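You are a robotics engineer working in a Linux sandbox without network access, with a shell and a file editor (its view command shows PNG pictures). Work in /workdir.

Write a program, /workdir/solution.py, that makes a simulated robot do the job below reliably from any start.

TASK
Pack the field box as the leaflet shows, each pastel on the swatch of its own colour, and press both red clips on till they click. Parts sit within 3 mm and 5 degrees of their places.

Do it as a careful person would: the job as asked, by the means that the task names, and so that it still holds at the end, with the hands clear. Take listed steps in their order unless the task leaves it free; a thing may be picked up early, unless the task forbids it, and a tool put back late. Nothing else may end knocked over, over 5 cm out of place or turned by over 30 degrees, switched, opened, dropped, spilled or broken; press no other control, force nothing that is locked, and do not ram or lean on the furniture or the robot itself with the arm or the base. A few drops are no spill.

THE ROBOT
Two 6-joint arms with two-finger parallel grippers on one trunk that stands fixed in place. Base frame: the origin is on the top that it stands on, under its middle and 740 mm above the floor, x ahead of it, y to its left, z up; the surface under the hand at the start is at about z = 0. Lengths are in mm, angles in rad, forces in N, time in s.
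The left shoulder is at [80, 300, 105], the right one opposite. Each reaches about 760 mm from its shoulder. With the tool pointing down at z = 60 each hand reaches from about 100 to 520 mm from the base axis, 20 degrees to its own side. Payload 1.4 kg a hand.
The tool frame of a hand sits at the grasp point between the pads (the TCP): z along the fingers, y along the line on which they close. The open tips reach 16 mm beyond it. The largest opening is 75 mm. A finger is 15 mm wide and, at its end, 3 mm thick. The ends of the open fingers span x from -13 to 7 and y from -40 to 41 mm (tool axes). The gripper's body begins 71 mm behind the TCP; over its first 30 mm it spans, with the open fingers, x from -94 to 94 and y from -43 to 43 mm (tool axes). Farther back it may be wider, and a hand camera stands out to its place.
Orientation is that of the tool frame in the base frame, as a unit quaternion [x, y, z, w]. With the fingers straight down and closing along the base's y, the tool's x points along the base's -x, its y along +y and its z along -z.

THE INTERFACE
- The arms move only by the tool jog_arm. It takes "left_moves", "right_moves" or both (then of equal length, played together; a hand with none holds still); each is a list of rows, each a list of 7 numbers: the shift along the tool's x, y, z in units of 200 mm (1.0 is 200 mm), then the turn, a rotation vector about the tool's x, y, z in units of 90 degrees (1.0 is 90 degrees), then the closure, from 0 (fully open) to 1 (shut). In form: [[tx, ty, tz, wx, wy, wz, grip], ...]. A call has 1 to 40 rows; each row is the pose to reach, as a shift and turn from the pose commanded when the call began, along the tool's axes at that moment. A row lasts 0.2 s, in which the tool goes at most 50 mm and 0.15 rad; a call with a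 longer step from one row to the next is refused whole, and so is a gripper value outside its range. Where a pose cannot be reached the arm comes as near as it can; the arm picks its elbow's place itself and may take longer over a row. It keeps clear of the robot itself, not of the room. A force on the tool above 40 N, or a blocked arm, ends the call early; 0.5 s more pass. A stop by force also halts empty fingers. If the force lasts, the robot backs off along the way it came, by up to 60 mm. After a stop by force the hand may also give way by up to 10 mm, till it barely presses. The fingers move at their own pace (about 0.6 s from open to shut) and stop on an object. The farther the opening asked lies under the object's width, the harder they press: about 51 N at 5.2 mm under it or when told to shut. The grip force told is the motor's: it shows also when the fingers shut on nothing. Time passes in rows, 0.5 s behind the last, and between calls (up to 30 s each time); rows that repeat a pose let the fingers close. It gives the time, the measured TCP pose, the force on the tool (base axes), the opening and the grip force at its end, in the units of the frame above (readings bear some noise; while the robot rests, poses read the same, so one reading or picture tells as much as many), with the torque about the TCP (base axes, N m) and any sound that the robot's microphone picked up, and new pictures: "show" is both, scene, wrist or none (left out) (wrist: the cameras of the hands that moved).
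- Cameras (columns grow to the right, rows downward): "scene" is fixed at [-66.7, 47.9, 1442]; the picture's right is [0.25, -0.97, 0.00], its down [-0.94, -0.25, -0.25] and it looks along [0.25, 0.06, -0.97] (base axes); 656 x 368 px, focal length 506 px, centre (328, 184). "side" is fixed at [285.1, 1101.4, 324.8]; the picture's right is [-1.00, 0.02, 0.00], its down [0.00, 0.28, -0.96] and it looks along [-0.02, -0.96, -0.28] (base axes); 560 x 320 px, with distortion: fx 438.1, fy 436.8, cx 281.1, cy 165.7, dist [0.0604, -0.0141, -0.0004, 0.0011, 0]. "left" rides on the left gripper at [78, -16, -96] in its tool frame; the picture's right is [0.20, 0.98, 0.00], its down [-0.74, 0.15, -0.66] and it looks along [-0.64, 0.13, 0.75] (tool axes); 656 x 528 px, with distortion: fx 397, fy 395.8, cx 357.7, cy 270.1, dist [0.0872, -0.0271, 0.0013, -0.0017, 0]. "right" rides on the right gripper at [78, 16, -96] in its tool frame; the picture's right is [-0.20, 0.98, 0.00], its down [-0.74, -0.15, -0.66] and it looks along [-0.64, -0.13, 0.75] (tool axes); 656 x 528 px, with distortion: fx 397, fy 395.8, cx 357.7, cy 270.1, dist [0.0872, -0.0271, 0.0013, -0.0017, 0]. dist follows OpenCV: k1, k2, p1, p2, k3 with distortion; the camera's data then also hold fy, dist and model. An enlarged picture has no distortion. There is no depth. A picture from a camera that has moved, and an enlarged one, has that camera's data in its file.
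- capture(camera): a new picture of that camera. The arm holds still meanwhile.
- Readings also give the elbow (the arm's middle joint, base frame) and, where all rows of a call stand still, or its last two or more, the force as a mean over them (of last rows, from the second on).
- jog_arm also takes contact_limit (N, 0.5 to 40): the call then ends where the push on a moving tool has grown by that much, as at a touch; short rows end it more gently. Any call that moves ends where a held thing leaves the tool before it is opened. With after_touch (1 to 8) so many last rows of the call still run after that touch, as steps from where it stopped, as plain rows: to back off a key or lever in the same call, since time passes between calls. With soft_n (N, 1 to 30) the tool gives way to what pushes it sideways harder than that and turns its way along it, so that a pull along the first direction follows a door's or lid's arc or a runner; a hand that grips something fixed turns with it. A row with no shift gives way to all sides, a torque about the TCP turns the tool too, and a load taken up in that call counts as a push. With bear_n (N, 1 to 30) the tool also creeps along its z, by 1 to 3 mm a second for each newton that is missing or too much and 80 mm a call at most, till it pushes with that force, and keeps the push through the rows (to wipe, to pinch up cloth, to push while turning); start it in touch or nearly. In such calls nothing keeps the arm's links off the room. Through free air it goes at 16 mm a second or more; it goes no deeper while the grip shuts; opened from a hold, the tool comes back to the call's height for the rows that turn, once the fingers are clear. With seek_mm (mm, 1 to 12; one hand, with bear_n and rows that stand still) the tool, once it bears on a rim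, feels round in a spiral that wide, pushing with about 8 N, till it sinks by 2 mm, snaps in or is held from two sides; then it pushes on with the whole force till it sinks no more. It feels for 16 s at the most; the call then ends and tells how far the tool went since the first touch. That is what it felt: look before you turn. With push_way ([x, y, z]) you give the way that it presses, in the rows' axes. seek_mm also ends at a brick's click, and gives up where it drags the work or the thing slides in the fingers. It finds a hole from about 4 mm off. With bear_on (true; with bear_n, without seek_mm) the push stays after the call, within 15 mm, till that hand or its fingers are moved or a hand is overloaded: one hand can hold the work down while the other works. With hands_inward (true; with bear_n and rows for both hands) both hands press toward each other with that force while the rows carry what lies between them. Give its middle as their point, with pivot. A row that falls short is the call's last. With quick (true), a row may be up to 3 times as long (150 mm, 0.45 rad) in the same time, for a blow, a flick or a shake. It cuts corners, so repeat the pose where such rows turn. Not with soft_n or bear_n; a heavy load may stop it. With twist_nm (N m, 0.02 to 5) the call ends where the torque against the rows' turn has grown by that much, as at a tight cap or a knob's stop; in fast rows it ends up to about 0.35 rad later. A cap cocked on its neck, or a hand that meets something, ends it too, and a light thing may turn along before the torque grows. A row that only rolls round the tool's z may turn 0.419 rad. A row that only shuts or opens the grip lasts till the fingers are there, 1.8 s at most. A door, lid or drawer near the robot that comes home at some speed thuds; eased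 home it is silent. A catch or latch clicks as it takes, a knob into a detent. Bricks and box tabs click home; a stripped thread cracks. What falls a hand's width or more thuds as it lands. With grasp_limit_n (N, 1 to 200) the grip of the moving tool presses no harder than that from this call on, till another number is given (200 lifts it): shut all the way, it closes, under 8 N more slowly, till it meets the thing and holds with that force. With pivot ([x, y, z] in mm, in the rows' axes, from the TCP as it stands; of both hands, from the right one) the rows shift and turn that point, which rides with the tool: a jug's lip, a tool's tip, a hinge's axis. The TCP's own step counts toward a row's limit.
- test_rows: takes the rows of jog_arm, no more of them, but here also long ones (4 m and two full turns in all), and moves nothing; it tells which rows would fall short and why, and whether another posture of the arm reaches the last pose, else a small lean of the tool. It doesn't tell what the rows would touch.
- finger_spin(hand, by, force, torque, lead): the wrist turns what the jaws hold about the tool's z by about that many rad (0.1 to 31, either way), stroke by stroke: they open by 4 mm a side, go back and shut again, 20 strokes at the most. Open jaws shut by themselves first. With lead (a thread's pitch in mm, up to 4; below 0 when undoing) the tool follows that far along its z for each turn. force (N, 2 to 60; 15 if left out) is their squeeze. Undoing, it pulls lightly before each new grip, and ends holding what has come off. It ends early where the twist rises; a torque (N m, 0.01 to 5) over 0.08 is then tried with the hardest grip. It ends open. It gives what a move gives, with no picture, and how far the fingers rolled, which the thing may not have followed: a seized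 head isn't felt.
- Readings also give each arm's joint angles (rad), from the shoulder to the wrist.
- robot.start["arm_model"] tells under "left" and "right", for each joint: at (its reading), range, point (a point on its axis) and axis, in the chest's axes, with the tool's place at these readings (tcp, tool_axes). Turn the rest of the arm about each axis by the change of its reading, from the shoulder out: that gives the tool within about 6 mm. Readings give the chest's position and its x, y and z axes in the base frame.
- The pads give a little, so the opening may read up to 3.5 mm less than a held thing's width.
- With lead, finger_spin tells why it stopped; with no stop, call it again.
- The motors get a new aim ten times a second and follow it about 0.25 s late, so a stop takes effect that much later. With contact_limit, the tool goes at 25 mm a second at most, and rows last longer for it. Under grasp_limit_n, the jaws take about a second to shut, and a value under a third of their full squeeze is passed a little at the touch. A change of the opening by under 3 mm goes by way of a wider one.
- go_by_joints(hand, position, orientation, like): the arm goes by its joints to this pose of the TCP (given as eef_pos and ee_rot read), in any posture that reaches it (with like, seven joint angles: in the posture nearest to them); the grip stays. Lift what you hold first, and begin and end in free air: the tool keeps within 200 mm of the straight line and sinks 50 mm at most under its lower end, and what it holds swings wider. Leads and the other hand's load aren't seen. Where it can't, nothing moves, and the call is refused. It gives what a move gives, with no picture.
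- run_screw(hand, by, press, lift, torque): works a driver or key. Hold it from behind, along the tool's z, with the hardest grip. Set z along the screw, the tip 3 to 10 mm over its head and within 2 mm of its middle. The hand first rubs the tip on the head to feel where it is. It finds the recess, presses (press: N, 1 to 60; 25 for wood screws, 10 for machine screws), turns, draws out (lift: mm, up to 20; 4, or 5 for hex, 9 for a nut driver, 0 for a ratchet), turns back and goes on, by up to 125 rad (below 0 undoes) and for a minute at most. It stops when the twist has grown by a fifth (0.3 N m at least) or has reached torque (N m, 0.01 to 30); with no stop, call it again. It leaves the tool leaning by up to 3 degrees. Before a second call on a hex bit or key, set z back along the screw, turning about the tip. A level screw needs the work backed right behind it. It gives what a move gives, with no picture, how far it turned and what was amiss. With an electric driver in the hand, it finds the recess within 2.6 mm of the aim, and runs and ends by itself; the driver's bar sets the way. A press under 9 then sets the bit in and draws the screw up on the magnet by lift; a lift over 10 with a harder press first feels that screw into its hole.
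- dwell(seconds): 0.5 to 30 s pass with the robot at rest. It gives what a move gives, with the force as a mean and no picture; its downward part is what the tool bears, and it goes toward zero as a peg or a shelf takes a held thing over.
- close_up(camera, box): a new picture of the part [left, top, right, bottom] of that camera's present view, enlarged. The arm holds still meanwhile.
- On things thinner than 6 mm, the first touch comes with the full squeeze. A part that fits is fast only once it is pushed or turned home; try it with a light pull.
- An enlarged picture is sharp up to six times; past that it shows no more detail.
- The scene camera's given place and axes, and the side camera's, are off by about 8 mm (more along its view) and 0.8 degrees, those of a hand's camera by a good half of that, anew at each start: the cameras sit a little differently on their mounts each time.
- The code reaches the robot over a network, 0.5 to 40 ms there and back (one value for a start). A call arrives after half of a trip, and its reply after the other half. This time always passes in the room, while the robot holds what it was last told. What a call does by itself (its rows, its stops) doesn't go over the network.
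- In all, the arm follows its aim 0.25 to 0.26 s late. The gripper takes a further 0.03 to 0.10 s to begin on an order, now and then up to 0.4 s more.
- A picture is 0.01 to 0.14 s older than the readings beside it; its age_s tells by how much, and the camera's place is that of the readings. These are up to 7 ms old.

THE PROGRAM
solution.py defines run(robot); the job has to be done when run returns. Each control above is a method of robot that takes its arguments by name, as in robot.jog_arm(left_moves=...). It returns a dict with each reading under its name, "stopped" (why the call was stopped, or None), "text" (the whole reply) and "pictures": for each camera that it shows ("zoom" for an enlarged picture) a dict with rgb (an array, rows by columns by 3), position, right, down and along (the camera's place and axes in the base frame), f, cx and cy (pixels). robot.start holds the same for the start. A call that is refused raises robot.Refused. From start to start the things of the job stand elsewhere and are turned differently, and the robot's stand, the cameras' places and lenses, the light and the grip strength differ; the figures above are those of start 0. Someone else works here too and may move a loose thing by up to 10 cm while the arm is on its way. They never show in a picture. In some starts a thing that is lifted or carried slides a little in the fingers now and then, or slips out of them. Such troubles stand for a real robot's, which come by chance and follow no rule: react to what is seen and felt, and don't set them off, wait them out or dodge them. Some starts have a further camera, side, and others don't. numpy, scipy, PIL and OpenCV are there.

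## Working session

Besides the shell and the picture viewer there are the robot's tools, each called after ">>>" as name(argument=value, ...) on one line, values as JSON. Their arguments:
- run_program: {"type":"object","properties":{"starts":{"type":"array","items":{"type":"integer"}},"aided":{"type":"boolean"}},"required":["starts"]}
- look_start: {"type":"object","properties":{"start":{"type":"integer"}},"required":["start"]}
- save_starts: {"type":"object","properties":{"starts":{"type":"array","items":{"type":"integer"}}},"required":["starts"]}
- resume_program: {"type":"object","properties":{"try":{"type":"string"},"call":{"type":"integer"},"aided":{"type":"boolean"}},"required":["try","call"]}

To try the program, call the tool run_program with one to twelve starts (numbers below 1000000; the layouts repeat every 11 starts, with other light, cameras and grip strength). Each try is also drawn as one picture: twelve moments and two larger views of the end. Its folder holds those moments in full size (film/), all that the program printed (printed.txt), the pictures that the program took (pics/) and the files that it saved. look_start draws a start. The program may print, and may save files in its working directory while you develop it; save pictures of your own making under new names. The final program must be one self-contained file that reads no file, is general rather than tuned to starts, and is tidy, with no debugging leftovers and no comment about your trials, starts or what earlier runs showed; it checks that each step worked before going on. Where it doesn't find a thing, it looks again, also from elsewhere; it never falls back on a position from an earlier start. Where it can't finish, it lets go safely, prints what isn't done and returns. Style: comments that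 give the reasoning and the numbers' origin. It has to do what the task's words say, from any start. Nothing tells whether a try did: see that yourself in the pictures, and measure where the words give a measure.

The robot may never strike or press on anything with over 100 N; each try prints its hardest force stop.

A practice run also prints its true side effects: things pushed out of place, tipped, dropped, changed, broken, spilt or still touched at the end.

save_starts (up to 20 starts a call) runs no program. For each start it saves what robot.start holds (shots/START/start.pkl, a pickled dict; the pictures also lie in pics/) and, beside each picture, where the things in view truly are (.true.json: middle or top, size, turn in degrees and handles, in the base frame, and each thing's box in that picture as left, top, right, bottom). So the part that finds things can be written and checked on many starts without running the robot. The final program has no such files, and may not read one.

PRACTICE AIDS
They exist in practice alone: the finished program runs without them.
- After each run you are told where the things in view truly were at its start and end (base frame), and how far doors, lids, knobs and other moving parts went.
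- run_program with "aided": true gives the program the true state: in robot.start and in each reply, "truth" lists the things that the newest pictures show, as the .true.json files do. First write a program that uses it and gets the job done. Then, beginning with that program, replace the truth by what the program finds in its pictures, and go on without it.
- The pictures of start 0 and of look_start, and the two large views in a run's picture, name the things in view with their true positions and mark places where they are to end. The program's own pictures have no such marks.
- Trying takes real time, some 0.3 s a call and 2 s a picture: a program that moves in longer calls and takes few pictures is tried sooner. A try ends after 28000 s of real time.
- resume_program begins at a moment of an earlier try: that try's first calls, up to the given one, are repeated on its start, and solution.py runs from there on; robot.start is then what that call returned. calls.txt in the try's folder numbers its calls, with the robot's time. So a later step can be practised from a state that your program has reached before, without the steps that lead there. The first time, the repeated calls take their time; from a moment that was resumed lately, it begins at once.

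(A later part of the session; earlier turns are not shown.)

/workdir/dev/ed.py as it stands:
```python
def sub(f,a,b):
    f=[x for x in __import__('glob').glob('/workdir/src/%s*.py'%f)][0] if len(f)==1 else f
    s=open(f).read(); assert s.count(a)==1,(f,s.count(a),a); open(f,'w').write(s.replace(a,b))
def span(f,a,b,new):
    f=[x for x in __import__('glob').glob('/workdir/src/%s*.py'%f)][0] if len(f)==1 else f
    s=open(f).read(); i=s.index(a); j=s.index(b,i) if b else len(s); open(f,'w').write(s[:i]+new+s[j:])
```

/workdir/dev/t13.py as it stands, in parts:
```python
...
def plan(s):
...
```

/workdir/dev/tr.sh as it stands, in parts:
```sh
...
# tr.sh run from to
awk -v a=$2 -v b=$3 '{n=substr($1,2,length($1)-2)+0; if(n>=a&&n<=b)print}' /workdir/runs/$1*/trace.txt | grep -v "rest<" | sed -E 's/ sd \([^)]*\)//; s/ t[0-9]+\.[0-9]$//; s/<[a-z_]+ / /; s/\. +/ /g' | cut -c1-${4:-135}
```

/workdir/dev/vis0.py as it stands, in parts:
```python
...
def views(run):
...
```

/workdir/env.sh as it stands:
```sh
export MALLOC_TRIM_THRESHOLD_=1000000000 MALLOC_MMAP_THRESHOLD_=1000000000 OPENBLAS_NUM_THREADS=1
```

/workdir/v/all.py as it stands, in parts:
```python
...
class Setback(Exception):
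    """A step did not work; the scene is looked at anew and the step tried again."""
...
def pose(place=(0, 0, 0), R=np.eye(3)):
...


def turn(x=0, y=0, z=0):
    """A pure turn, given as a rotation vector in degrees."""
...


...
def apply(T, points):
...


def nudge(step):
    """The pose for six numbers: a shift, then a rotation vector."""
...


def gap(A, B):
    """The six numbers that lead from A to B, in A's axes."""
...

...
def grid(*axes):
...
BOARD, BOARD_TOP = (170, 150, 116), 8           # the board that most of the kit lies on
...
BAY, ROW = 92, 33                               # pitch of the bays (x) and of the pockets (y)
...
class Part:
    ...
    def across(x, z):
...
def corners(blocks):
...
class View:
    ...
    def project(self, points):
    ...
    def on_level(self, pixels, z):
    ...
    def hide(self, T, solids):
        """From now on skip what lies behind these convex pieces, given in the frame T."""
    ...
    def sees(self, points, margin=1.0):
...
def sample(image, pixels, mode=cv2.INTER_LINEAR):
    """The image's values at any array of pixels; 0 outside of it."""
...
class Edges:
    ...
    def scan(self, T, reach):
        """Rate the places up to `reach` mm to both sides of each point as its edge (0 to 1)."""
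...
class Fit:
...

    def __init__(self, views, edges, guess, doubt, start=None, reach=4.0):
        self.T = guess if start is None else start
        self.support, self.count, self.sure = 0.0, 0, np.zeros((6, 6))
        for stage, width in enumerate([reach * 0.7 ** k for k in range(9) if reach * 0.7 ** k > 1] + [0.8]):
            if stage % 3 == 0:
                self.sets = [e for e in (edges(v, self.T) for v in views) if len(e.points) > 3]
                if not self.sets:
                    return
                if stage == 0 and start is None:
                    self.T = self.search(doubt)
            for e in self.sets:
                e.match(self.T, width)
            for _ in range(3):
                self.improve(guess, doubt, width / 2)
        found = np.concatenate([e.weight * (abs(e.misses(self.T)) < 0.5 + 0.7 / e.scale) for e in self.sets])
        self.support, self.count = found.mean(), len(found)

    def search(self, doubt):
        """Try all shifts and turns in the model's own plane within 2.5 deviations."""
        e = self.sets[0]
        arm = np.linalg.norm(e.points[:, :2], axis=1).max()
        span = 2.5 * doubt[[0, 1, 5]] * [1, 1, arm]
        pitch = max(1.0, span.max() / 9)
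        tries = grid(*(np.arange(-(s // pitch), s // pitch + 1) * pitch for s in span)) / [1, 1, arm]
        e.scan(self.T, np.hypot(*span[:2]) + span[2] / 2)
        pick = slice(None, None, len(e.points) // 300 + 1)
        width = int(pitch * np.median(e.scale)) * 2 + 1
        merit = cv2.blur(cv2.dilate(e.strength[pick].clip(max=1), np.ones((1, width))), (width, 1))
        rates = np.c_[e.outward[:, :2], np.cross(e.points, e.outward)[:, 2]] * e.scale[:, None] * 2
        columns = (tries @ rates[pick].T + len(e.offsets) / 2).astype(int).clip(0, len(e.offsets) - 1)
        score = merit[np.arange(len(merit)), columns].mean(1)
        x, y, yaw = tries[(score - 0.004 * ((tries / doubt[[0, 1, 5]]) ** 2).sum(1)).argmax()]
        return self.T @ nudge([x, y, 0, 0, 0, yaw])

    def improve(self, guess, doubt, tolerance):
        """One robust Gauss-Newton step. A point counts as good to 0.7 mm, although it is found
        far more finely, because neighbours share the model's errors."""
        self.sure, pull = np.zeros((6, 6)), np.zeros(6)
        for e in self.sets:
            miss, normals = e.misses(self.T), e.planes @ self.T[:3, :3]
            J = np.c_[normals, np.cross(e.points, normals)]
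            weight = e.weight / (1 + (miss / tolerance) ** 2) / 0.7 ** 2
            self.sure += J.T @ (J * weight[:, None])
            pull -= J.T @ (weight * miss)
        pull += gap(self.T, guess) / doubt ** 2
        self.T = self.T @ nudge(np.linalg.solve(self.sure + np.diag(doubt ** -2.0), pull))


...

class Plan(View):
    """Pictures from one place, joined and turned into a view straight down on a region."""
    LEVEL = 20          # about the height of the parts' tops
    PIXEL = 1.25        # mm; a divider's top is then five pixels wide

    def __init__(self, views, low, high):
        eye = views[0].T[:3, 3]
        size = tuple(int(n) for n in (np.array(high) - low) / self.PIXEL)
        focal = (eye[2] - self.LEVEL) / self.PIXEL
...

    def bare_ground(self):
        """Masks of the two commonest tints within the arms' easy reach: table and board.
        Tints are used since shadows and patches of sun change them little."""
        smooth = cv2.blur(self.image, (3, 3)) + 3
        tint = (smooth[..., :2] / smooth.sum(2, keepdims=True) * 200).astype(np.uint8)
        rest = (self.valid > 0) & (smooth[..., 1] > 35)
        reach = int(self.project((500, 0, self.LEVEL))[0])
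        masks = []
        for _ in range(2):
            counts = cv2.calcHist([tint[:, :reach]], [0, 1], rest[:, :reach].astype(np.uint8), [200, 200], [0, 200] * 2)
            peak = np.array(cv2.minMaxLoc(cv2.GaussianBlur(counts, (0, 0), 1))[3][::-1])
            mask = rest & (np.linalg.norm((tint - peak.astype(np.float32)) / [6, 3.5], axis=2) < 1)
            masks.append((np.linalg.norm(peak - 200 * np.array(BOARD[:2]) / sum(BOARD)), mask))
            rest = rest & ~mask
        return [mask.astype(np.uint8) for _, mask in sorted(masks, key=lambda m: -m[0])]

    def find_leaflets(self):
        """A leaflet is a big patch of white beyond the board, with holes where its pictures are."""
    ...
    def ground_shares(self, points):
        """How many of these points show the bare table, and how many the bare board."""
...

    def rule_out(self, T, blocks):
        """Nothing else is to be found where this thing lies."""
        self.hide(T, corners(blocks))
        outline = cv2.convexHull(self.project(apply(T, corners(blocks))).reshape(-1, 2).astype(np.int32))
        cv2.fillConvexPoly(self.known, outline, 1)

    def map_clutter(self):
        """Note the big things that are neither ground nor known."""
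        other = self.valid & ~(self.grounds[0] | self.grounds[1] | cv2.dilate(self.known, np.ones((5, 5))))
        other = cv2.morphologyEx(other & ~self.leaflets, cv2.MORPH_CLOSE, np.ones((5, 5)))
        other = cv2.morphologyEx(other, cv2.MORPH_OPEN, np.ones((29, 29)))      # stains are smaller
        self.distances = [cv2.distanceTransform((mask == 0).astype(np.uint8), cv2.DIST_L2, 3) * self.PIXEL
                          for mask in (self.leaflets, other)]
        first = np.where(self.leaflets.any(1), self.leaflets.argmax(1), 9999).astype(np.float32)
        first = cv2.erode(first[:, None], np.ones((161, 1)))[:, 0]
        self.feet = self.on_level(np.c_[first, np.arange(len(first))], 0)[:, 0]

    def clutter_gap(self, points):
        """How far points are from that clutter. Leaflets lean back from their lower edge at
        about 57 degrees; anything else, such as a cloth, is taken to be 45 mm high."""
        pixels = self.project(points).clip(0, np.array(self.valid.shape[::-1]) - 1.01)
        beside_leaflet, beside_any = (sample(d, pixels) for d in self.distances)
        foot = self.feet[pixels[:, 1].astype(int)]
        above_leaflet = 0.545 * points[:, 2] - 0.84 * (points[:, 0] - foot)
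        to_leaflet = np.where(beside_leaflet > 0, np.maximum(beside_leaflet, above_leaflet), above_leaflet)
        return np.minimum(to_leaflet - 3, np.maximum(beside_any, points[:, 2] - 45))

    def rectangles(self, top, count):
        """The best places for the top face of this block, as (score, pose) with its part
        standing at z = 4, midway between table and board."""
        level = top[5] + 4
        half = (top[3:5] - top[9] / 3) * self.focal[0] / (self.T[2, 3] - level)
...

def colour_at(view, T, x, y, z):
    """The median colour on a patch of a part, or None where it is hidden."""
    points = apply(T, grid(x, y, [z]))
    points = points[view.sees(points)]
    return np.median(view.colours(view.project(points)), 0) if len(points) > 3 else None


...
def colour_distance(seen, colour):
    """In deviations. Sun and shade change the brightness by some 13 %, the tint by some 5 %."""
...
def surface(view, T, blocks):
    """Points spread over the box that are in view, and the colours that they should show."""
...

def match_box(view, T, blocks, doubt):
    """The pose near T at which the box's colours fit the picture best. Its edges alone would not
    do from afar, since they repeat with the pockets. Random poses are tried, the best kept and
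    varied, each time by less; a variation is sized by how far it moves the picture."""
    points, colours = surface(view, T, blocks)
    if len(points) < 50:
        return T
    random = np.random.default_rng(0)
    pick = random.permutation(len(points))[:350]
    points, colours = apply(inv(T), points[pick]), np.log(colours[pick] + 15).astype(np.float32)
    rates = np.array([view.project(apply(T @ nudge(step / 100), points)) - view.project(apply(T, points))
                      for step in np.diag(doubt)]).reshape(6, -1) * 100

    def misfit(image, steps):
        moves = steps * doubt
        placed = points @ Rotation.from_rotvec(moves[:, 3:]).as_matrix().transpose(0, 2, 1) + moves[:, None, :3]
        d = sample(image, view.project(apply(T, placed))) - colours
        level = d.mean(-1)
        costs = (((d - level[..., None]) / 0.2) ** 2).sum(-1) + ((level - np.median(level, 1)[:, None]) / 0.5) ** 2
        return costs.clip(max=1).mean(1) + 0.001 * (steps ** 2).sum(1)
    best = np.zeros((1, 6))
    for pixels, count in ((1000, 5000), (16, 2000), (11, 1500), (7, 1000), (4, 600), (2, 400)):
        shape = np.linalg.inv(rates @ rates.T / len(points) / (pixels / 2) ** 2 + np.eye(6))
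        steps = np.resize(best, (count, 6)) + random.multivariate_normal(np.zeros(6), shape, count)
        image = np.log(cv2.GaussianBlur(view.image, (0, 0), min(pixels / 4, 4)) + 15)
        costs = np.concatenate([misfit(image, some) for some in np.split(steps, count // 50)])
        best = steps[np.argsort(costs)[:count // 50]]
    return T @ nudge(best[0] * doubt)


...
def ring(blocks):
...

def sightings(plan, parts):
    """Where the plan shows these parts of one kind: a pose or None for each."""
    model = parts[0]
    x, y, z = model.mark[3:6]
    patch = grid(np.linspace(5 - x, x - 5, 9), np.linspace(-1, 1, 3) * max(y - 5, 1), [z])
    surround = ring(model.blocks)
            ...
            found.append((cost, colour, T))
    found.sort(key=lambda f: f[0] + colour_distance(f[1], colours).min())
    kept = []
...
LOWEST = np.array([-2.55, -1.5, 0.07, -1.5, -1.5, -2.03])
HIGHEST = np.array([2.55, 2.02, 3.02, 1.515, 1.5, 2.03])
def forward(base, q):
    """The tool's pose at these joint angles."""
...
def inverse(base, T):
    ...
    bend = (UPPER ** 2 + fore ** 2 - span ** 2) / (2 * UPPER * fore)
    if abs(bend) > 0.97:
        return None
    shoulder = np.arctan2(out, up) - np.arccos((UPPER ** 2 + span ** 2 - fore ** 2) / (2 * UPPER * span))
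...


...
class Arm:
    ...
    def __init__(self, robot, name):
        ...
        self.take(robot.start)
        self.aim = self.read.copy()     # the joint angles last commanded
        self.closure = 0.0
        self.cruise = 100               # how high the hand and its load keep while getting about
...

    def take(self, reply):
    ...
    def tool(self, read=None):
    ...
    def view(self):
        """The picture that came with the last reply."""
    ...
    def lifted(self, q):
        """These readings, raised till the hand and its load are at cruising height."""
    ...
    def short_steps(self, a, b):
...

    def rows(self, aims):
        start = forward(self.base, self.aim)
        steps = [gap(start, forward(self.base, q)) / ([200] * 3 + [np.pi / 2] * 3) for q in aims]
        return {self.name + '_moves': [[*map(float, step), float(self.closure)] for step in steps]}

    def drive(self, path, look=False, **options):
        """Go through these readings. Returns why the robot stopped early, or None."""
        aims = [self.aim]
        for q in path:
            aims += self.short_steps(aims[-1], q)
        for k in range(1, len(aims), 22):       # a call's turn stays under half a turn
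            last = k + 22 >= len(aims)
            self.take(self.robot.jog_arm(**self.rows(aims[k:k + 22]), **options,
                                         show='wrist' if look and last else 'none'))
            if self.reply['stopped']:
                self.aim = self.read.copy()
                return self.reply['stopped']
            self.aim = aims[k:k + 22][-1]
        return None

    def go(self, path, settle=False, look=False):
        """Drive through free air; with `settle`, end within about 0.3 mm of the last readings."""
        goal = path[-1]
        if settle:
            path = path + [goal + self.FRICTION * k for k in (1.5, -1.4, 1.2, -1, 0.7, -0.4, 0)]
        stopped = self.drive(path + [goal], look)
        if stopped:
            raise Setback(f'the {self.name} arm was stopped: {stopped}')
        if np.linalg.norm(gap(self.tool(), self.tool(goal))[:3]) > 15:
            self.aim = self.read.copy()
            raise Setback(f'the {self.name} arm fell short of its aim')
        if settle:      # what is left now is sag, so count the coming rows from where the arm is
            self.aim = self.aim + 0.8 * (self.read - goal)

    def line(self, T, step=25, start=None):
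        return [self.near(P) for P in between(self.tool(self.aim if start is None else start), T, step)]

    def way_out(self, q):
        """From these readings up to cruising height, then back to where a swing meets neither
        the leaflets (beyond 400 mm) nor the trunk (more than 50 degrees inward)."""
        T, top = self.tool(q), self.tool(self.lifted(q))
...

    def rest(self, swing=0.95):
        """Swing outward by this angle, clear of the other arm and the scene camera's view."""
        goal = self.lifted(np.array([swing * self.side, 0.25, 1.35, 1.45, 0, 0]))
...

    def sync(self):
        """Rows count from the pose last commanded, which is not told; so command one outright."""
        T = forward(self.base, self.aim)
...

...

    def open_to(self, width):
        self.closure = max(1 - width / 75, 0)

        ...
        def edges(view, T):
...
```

View /workdir/v/r.png

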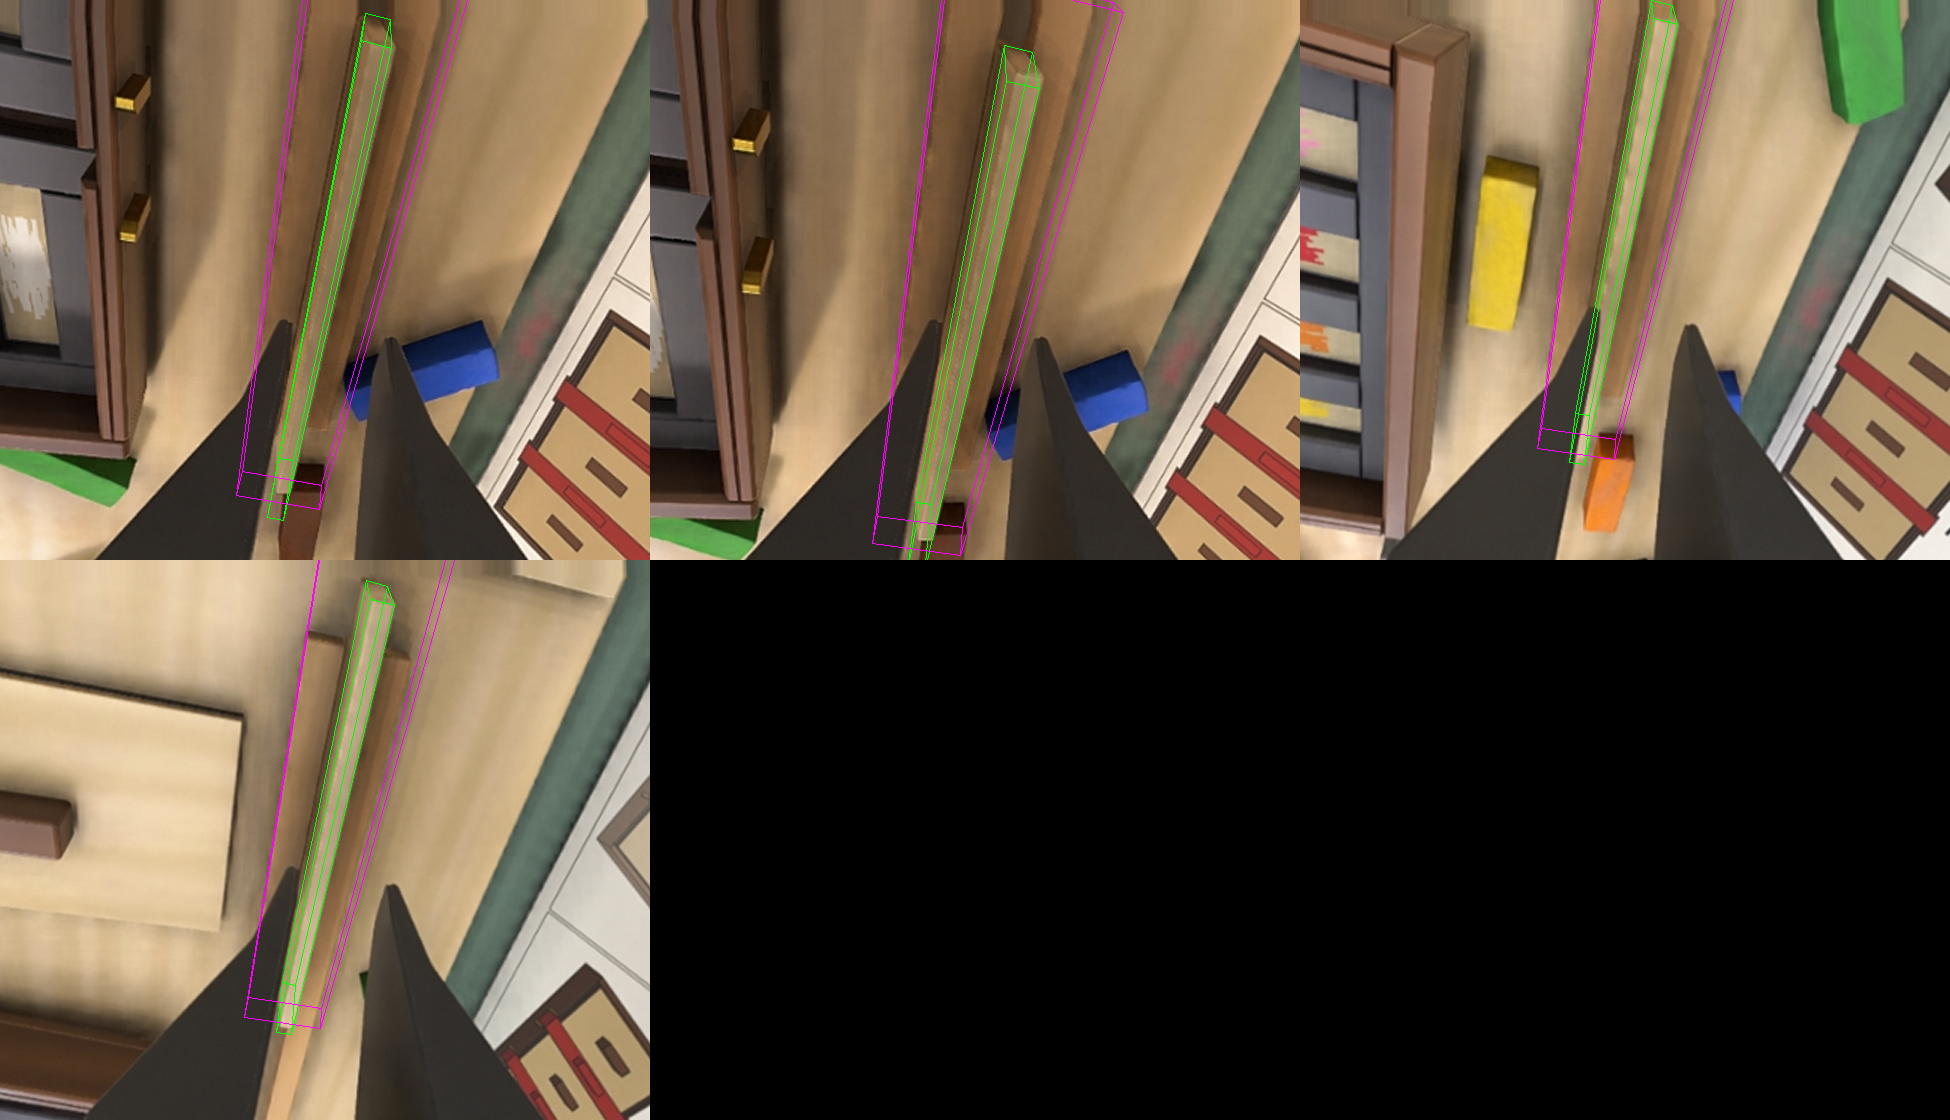

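```bash
cd /workdir; . ./env.sh; cp -r src v/src015; PYTHONPATH=dev python3 - <<'E'
from ed import *
# ---- arm
sub('e','''    if abs(bend) > 0.97:
''','''    if abs(bend) > 0.92:        # a straighter elbow gains 10 mm of reach and loses the aim
''')
sub('e','''        self.aim = self.read.copy()     # the joint angles last commanded
''','''        self.aim = self.read.copy()     # the readings last asked for
        self.sag = np.zeros(6)          # what has to be added to an aim for the arm to get there
        self.sent = None                # the angles last commanded, while they are known
''')
span('e','    def rows(self, aims):','    def line(self','''    def rows(self, aims):
        start = forward(self.base, self.sent)
        steps = [gap(start, forward(self.base, q)) / ([200] * 3 + [np.pi / 2] * 3) for q in aims]
        return {self.name + '_moves': [[*map(float, step), float(self.closure)] for step in steps]}

    def sync(self):
        """Rows count from the pose last commanded, which is not told at the start or after a
        stop. So command one outright: the present one."""
        self.aim, self.sent = self.read.copy(), (self.read + self.sag).clip(LOWEST, HIGHEST)
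        T = forward(self.base, self.sent)
        try:
            self.take(self.robot.go_by_joints(hand=self.name, position=T[:3, 3].tolist(),
                                              orientation=Rotation.from_matrix(T[:3, :3]).as_quat().tolist()))
        except self.robot.Refused:
            pass        # the command then lies within some mm of it, which settling takes up

    def drive(self, path, look=False, **options):
        """Go through these readings."""
        aims = [self.sent]
        for q in path:
            aims += self.short_steps(aims[-1], (q + self.sag).clip(LOWEST - 0.01, HIGHEST + 0.01))
        for k in range(1, len(aims), 26):       # a call's turn stays under half a turn
            last = k + 26 >= len(aims)
            self.take(self.robot.jog_arm(**self.rows(aims[k:k + 26]), **options,
                                         show='wrist' if look and last else 'none'))
            stopped = self.reply['stopped']
            if stopped:
                self.sync()
                raise Setback(f'the {self.name} arm was stopped: {stopped}')
            self.sent = aims[k:k + 26][-1]
        self.aim = path[-1]

    def go(self, path, settle=False, look=False):
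        """Drive through free air. To settle, as for a picture, is to end in the middle of the
        joints' play; what is then missing from the aim is sag."""
        goal, settle = path[-1], settle or look
        if settle:
            path = path + [goal + self.FRICTION * k for k in (1.5, -1.4, 1.2, -1, 0.7, -0.4, 0)]
        self.drive(path + [goal], look)
        if np.linalg.norm(gap(self.tool(), self.tool(goal))[:3]) > 25:
            self.sync()
            raise Setback(f'the {self.name} arm fell short of its aim')
        if settle:
            self.sag = (self.sag + 0.8 * (goal - self.read)).clip(-0.03, 0.03)

''')
span('e','''    def sync(self):
        """Rows count from the pose last commanded, which is not told; so''','    def open_to','''    def rise(self):
        """Go straight up to cruising height."""
        self.go(self.line(pose(self.tool(self.lifted(self.aim))[:3, 3], self.tool(self.aim)[:3, :3])))

''')
sub('e',"    def rest(self, swing=0.95):\n        \"\"\"Swing outward by this angle, clear of the other arm and the scene camera's view.\"\"\"",
"    def rest(self, swing=0.95):\n        \"\"\"Swing outward by this angle, clear of the other arm and of the scene camera's view.\"\"\"")
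# ---- generalised search
span('c','    def search(self, doubt):','    def improve','''    def search(self, doubt):
        """Try all shifts and turns within 2.5 deviations in the three most doubtful ways:
        in the ground's plane for a part that lies, in the pads' plane for one that is held."""
        e = self.sets[0]
        lever = np.r_[1, 1, 1, np.linalg.norm(np.cross(e.points[:, None], np.eye(3)), axis=2).max(0)]
        ways = np.r_[np.argsort(-doubt[:3], kind='stable')[:2]]
        ways = np.r_[ways, 6 - ways.sum()]          # and the turn within their plane
        span = 2.5 * (doubt * lever)[ways]
        pitch = max(1.0, span.max() / 9)
        tries = grid(*(np.arange(-(s // pitch), s // pitch + 1) * pitch for s in span)) / lever[ways]
        e.scan(self.T, np.hypot(*span[:2]) + span[2] / 2)
        pick = slice(None, None, len(e.points) // 300 + 1)
        width = int(pitch * np.median(e.scale)) * 2 + 1
        merit = cv2.blur(cv2.dilate(e.strength[pick].clip(max=1), np.ones((1, width))), (width, 1))
        rates = np.c_[e.outward, np.cross(e.points, e.outward)][:, ways] * e.scale[:, None] * 2
        columns = (tries @ rates[pick].T + len(e.offsets) / 2).astype(int).clip(0, len(e.offsets) - 1)
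        score = merit[np.arange(len(merit)), columns].mean(1)
        step = np.zeros(6)
        step[ways] = tries[(score - 0.004 * ((tries / doubt[ways]) ** 2).sum(1)).argmax()]
        return self.T @ nudge(step)

''')
E
grep -n "spread(" src/*.py | cut -c1-170
```

```text
src/a_geom.py:61:def spread(x, y, z, roll, pitch, yaw):
src/d_find.py:243:        fit = fit_blocks([plan], blocks, plan.grounded(T, blocks), spread(2.5, 2, 1, 2, 3, 3), reach=3)
src/e_arm.py:234:        guess, doubt = inv(self.mount), spread(5, 4, 5, 0.5, 0.5, 0.5)
src/g_job.py:37:        fit = max((fit_blocks([plan], blocks, T, spread(3, 3, 4, 2, 2, 1), reach=5) for T in guesses),
src/g_job.py:39:        same = self.box is not None and fit_blocks([plan], blocks, self.box, spread(3, 3, 0.2, 0.1, 0.1, 1))
src/g_job.py:121:            return np.concatenate([x[:12] / 0.04, x[12:] / spread(20, 20, 6, 1, 1, 1.5)] + [
src/g_job.py:122:                gap(box, arm.tool(q) @ arm.mount @ seen) / spread(2, 2, 2, 0.4, 0.4, 0.4) for arm, q, seen in sights])
src/g_job.py:140:                T = match_box(view, self.box, self.box_in_colour(), spread(25, 25, 15, 3, 3, 3) / (2 if gains else 1))
src/g_job.py:143:                fit = fit_blocks([view], BOX, T, spread(2, 2, 5, 2, 2, 1), reach=5)
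src/h_work.py:40:        T = self.sight(arm, part, part.T, spread(6, 6, 4, 2, 2, 2), 0.5)
src/h_work.py:47:        goal = self.sight(arm, part, T, spread(1.5, 1.5, 2, 1, 1, 1), 0.3) @ grasp.reach
src/h_work.py:68:        doubt = spread(*np.where(across, 0.5, slack), slack, *np.where(across, slack, 1), 1)
src/h_work.py:80:        fit = fit_blocks([view], marks, levelled(arm.box, self.box), spread(doubt, doubt, *level, doubt / 3), others)
src/h_work.py:164:        fit = fit_blocks([view], part.blocks, arm.box @ seat, spread(1, 1, 3, 2, 2, 1), others)
```

```bash
cd /workdir; . ./env.sh; PYTHONPATH=dev python3 - <<'E'
from ed import *
sub('c','''    def search(self, doubt):
        """Try all shifts and turns within 2.5 deviations in the three most doubtful ways:
        in the ground's plane for a part that lies, in the pads' plane for one that is held."""
''','''    def search(self, doubt, normal):
        """Try all shifts and turns within 2.5 deviations in the plane across one of the model's
        axes: the ground's plane for a part that lies, the pads' plane for one that is held."""
''')
sub('c','''        ways = np.r_[np.argsort(-doubt[:3], kind='stable')[:2]]
        ways = np.r_[ways, 6 - ways.sum()]          # and the turn within their plane
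''','''        ways = [(normal + 1) % 3, (normal + 2) % 3, normal + 3]
''')
sub('c','start=None, reach=4.0):','start=None, reach=4.0, normal=2):')
sub('c','self.T = self.search(doubt)','self.T = self.search(doubt, normal)')
E
awk '/PACK clip 1/{f=1} f' runs/015_start4/trace.txt | grep -E "lower|press|SEATED|insert|let_go" | sed -E 's/ sd \([^)]*\)//; s/ t[0-9]+\.[0-9]$//; s/<[a-z_]+ / /; s/\. +/ /g' | cut -c1-140 | grep -v see_load; grep -h -o "HEARD.*" runs/01[1-5]*/trace.txt | sort | uniq -c
```

```text
[329] r grip n2 at [161 159 36.] err (-0.2 -0.6 0.2 | -0.1 -0.0 0.0) F [ 0 -0 -0.] w58.1 t928 
[340] l insert n23 at [300 248 120.] err (-0.5 1.7 -0.7 | -0.0 0.2 0.2) F [-0 1 -1.] w49.1 t961 
[341] l lower n11 at [300 248 85.] err (-0.1 0.4 -1.3 | -0.1 0.0 0.1) F [-0 0 -0.] w49.1 t964 
[342] l lower n9 at [300 245 85.] err (0.4 -0.6 -0.9 | 0.1 0.2 0.0) F [-0 0 -1.] w49.1 t967 
[343] l lower n12 at [299 247 67.] err (0.2 -0.0 2.3 | -0.2 -0.4 -0.2) F [ 2 -1 0.] w49.1 t970  HEARD snap
[344] l press n6 at [300 246 66.] err (0.4 -0.3 13.3 | -0.2 -0.6 -0.3) F [ 3 -1 11.] w49.1 t972 
[345] l press n3 at [299 247 66.] err (-0.1 0.6 1.6 | -0.2 -0.3 -0.1) F [-2 2 -0.] w49.1 t973 
[346] l grip n2 at [300 247 66.] err (0.4 0.4 1.6 | -0.2 -0.4 -0.1) F [-1 0 1.] w57.9 t975 
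[347] l insert n2 at [298 249 91.] err (-1.4 2.3 1.8 | 0.0 -0.1 -0.0) F [-3 1 -2.] w57.9 t976 
[347]   fit see_box sup 0.87 n199 d (-1.7 0.1 0.1 | -0.2 0.4 0.1)
[347]   fit insert sup 0.87 n207 d (0.0 -0.9 -0.0 | -0.2 0.2 0.2)
[347] SEATED clip 1 1.1 0.3 0.87
[355] l insert n26 at [299 155 121.] err (0.6 0.7 0.0 | 0.1 0.3 0.2) F [ 0 -0 -0.] w48.8 t1003 
[356] l lower n11 at [298 156 86.] err (-0.4 0.4 -0.4 | -0.1 0.2 0.1) F [ 0 -0 -0.] w48.8 t1006 
[357] l lower n9 at [297 155 85.] err (-1.1 -0.2 0.3 | -0.1 0.1 -0.0) F [ 1 -1 -0.] w48.8 t1009 
[358] l lower n12 at [298 156 66.] err (-0.2 0.1 2.0 | 0.0 0.0 -0.1) F [-0 2 1.] w48.8 t1012  HEARD snap
[359] l press n6 at [298 155 65.] err (-0.2 -0.1 13.5 | -0.0 0.0 -0.2) F [ 2 -1 11.] w48.8 t1014 
[360] l press n3 at [298 156 66.] err (-0.2 0.1 2.0 | 0.0 0.0 -0.1) F [-1 1 2.] w48.8 t1015 
[361] l grip n2 at [300 155 66.] err (1.2 -0.1 1.9 | -0.1 -0.2 -0.1) F [-0 1 0.] w58.3 t1016 
[362] l insert n2 at [298 157 88.] err (-0.2 2.1 -1.1 | 0.2 0.3 -0.1) F [-0 -1 0.] w58.3 t1017 
[362]   fit see_box sup 1.00 n161 d (-1.0 0.0 0.7 | -0.1 0.0 0.2)
[362]   fit insert sup 0.91 n205 d (0.0 0.2 -0.2 | 0.3 -0.1 0.1)
[362] SEATED clip 2 0.2 0.1 0.91
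      2 HEARD snap
```

```bash
cd /workdir; . ./env.sh; PYTHONPATH=dev python3 - <<'E'
from ed import *
span('d','class Plan(View):','    def bare_ground','''class Overhead(View):
    """Pictures from one place, joined and turned into a view straight down on a region."""
    LEVEL = 20          # about the height of the parts' tops
    PIXEL = 1.25        # mm; a divider's top is then five pixels wide

    def __init__(self, views, low, high):
        eye = views[0].T[:3, 3]
        size = tuple(int(n) for n in (np.array(high) - low) / self.PIXEL)
        focal = (eye[2] - self.LEVEL) / self.PIXEL
        self.T, self.focal = pose(eye) @ turn(x=180), np.array([focal, focal])
        self.centre = np.array([eye[0] - low[0], high[1] - eye[1]]) / self.PIXEL
        image, valid = np.zeros((size[1], size[0], 3), np.uint8), np.zeros(size[::-1], np.uint8)
        rays = self.rays([(0, 0), (1, 0), (0, 1)])
        for v in views:
            K = np.array([[v.focal[0], 0, v.centre[0]], [0, v.focal[1], v.centre[1]], [0, 0, 1]])
            H = K @ v.T[:3, :3].T @ np.c_[rays[1] - rays[0], rays[2] - rays[0], rays[0]]
            inner = cv2.erode(v.valid, np.ones((5, 5)), borderValue=0)
            seen = cv2.warpPerspective(inner, H, size, flags=cv2.WARP_INVERSE_MAP) > 0
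            image[seen] = cv2.warpPerspective(v.raw, H, size, flags=cv2.WARP_INVERSE_MAP | cv2.INTER_CUBIC)[seen]
            valid[seen] = 1
        super().__init__(image, self.focal, self.centre, self.T, valid, views[0].gain)
        self.known, self.leaflets = np.zeros_like(valid), np.zeros_like(valid)      # not searched
        # For 16 directions: how clear an edge runs across it at or next to each pixel, 0 to 15.
        gx, gy = (cv2.Sobel(self.image, cv2.CV_32F, *d, scale=1 / 8) for d in ((1, 0), (0, 1)))
        xx, xy, yy = (cv2.transform(a * b, np.ones((1, 3))) for a, b in ((gx, gx), (gx, gy), (gy, gy)))
        self.across = []
        for angle in np.arange(16) * np.pi / 16:
            c, s = float(np.cos(angle)), float(np.sin(angle))
            power = 3 * (c * c * xx + 2 * c * s * xy + s * s * yy) - 2 * (xx + yy)
            clear = np.sqrt(power.clip(0))
            clear = (16.5 * clear / (clear + 7)).clip(max=15).astype(np.uint8)
            self.across.append(cv2.dilate(clear, np.ones((3, 3))))

    def rule_out(self, T, blocks):
        """Nothing else is to be found where this thing lies."""
        self.hide(T, corners(blocks))
        outline = cv2.convexHull(self.project(apply(T, corners(blocks))).reshape(-1, 2).astype(np.int32))
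        cv2.fillConvexPoly(self.known, outline, 1)

    def rectangles(self, top, count, ground=BOARD_TOP / 2):
        """The best places for the top face of this block, as (score, pose) with its part
        standing at that height. An edge behind a known thing counts as half seen."""
        level = top[5] + ground
        half = (top[3:5] - top[9] / 3) * self.focal[0] / (self.T[2, 3] - level)
        pad = int(np.hypot(*half)) + 2
        maps = [np.pad(np.where(self.known, 8, m), pad) for m in self.across]
        rows, columns = self.valid.shape
        best, which = np.zeros((rows, columns), np.uint16), np.zeros((rows, columns), np.uint8)
        angles = np.linspace(0, np.pi, int(min(half[0], 70) * 1.2), endpoint=False)
        for index, angle in enumerate(angles):
            axes = np.array([[np.cos(angle), np.sin(angle)], [-np.sin(angle), np.cos(angle)]])
            pairs = []
            for k in (0, 1):
                edge = maps[int(round(angle / np.pi * 16) + 8 * k) % 16]
                sides = []
                for sign in (-1, 1):
                    total = np.zeros((rows, columns), np.uint8)
                    for t in np.linspace(-1, 1, 8) * max(half[1 - k] - 3, 0.5):
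                        u, v = np.round(pad + sign * half[k] * axes[k] + t * axes[1 - k]).astype(int)
                        total += edge[v:v + rows, u:u + columns]
                    sides.append(total)
                pairs.append(cv2.multiply(*sides, scale=1 / 60))
            score = cv2.multiply(*pairs, dtype=cv2.CV_16U)
            which = cv2.max(which, cv2.compare(score, best, cv2.CMP_GT) & index)
            best = cv2.max(best, score)
        best[cv2.erode(self.leaflets | self.known, np.ones((7, 7))) > 0] = 0
        found = []
        for _ in range(count):
            _, score, _, (u, v) = cv2.minMaxLoc(best)
            cv2.circle(best, (u, v), int(min(half[1], 12)) + 3, 0, -1)
            place = self.on_level((u, v), level) - [0, 0, top[5]]
            found.append(((score / 240 ** 2) ** 0.25, pose(place) @ turn(z=-np.degrees(angles[which[v, u]]))))
        return found


class Plan(Overhead):
    """The scene camera's view of the table, which also tells free ground from clutter."""

    def __init__(self, views, low, high):
        super().__init__(views, low, high)
        self.grounds = self.bare_ground()
        if self.grounds[1].any():       # the board serves as the colour reference
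            self.image *= np.float32(BOARD / np.median(self.image[self.grounds[1] > 0], 0)).clip(0.6, 1.6)
        self.leaflets = self.find_leaflets()

''')
span('d','''    def rule_out(self, T, blocks):
        """Nothing else is to be found where this thing lies."""
        self.hide(T, corners(blocks))
        outline = cv2.convexHull(self.project(apply(T, corners(blocks))).reshape(-1, 2).astype(np.int32))
        cv2.fillConvexPoly(self.known, outline, 1)

    def map_clutter''','def colour_at','''    def map_clutter(self):
        """Note the big things that are neither ground nor known, and where the leaflets begin."""
        other = self.valid & ~(self.grounds[0] | self.grounds[1] | cv2.dilate(self.known, np.ones((5, 5))))
        other = cv2.morphologyEx(other & ~self.leaflets, cv2.MORPH_CLOSE, np.ones((5, 5)))
        other = cv2.morphologyEx(other, cv2.MORPH_OPEN, np.ones((29, 29)))      # stains are smaller
        self.distances = [cv2.distanceTransform((mask == 0).astype(np.uint8), cv2.DIST_L2, 3) * self.PIXEL
                          for mask in (self.leaflets, other)]
        first = np.where(self.leaflets.any(1), self.leaflets.argmax(1), 9999).astype(np.float32)
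        first = cv2.erode(first[:, None], np.ones((161, 1)))[:, 0]
        self.feet = self.on_level(np.c_[first, np.arange(len(first))], 0)[:, 0]

    def clutter_gap(self, points):
        """How far points are from that clutter. Leaflets lean back from their lower edge at
        about 57 degrees; anything else, such as a cloth, is taken to be 45 mm high."""
        def pixels(z):
            return self.project(np.c_[points[:, :2], z]).clip(0, np.array(self.valid.shape[::-1]) - 1.01)
        ground = pixels(np.zeros(len(points)))
        behind = points[:, 0] - self.feet[ground[:, 1].astype(int)]
        beside = sample(self.distances[0], pixels(1.54 * behind.clip(0)))
        above = 0.545 * points[:, 2] - 0.84 * behind
        to_leaflet = np.where(beside > 0, np.maximum(beside, above), above)
        return np.minimum(to_leaflet - 3, np.maximum(sample(self.distances[1], ground), points[:, 2] - 45))


''')
sub('d','''def match_box(view''','''def colour_misfit(seen, colours):
    """The share of many points whose tint or relative brightness is wrong, from logarithms."""
    level = (seen - colours).mean(-1, keepdims=True)
    tint = (((seen - colours - level) / 0.2) ** 2).sum(-1, keepdims=True)
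    return (tint + ((level - np.median(level, -2, keepdims=True)) / 0.5) ** 2).clip(max=1).mean((-2, -1))


def pocket_off(view, T, blocks):
    """Whether the box's colours fit better one pocket or one bay away, where edges look the same."""
    misfits = []
    for shift in ((0, 0, 0), (0, ROW, 0), (0, -ROW, 0), (BAY, 0, 0), (-BAY, 0, 0)):
        points, colours = surface(view, T @ pose(shift), blocks)
        seen = view.colours(view.project(points))
        misfits.append(colour_misfit(np.log(seen + 15), np.log(colours + 15)) if len(points) > 100 else 1)
    return min(misfits) < 0.8 * misfits[0]


def match_box(view''')
sub('d','''        d = sample(image, view.project(apply(T, placed))) - colours
        level = d.mean(-1)
        costs = (((d - level[..., None]) / 0.2) ** 2).sum(-1) + ((level - np.median(level, 1)[:, None]) / 0.5) ** 2
        return costs.clip(max=1).mean(1) + 0.001 * (steps ** 2).sum(1)
''','''        return colour_misfit(sample(image, view.project(apply(T, placed))), colours) + 0.001 * (steps ** 2).sum(1)
''')
span('d','def sightings(plan','    found.sort(key','''def top_points(part):
    """Points on the face that a part is searched by, clear of its edges."""
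    x, y, z = part.mark[3:6]
    return grid(np.linspace(5 - x, x - 5, 9), np.linspace(-1, 1, 3) * max(y - 5, 1), [z])


def paint(view, points):
    """The colour of a patch and how mottled it is (1: as by grain), or None if it is mostly hidden.
    A part is of one colour all over, which tells it from swatches and print."""
    seen = view.colours(view.project(points[view.sees(points)]))
    if len(seen) < 0.35 * len(points):
        return None, np.inf
    colour = np.median(seen, 0)
    return colour, np.percentile(np.linalg.norm(seen - colour, axis=1), 75) / (0.06 * colour.max() + 5)


def sightings(plan, parts):
    """Where the plan shows these parts of one kind: a pose or None for each."""
    model = parts[0]
    patch, surround = top_points(model), ring(model.blocks)
    colours = np.array([p.mark[6:9] for p in parts])
    found = []
    for shape, T in plan.rectangles(model.mark, 250 if model.kind in ('pastel', 'cover') else 60):
        colour, mottle = paint(plan, apply(T, patch))
        # Bare ground round it tells a part from pictures on the leaflets and from the box.
        bare = plan.ground_shares(apply(T, surround)).sum()
        cost = 8 * (1 - shape) + 1.5 * mottle + 8 * max(0.55 - bare, 0)
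        if cost < 9 and cost + colour_distance(colour, colours).min() < 9:
            found.append((cost, colour, T))
''')
E
cat dev/t27.py | head -40
```

```text
from rf import *
g=load('abcdefg'); globals().update({k:v for k,v in g.items() if k[0]!='_'})
V=[]
for k in (6,7,8,9):
    p=json.load(open('runs/009_start13/pics/%03d_zoom.json'%k)); p['rgb']=cv2.imread('runs/009_start13/pics/%03d_zoom.png'%k)[...,::-1].copy(); V.append(View.of(p))
Plan.PIXEL=0.5; Plan.bare_ground=lambda s:[s.valid*0]*2
P=Plan(V,(40,-130),(520,330))
im=np.rot90(P.raw[...,::-1]).copy()
s=cv2.imread('runs/009_start13/pics/000_side.png')
cv2.imwrite('v/r.png',np.hstack([im,cv2.resize(s[90:230,200:370],(1050,im.shape[0]),interpolation=cv2.INTER_CUBIC)]))
```

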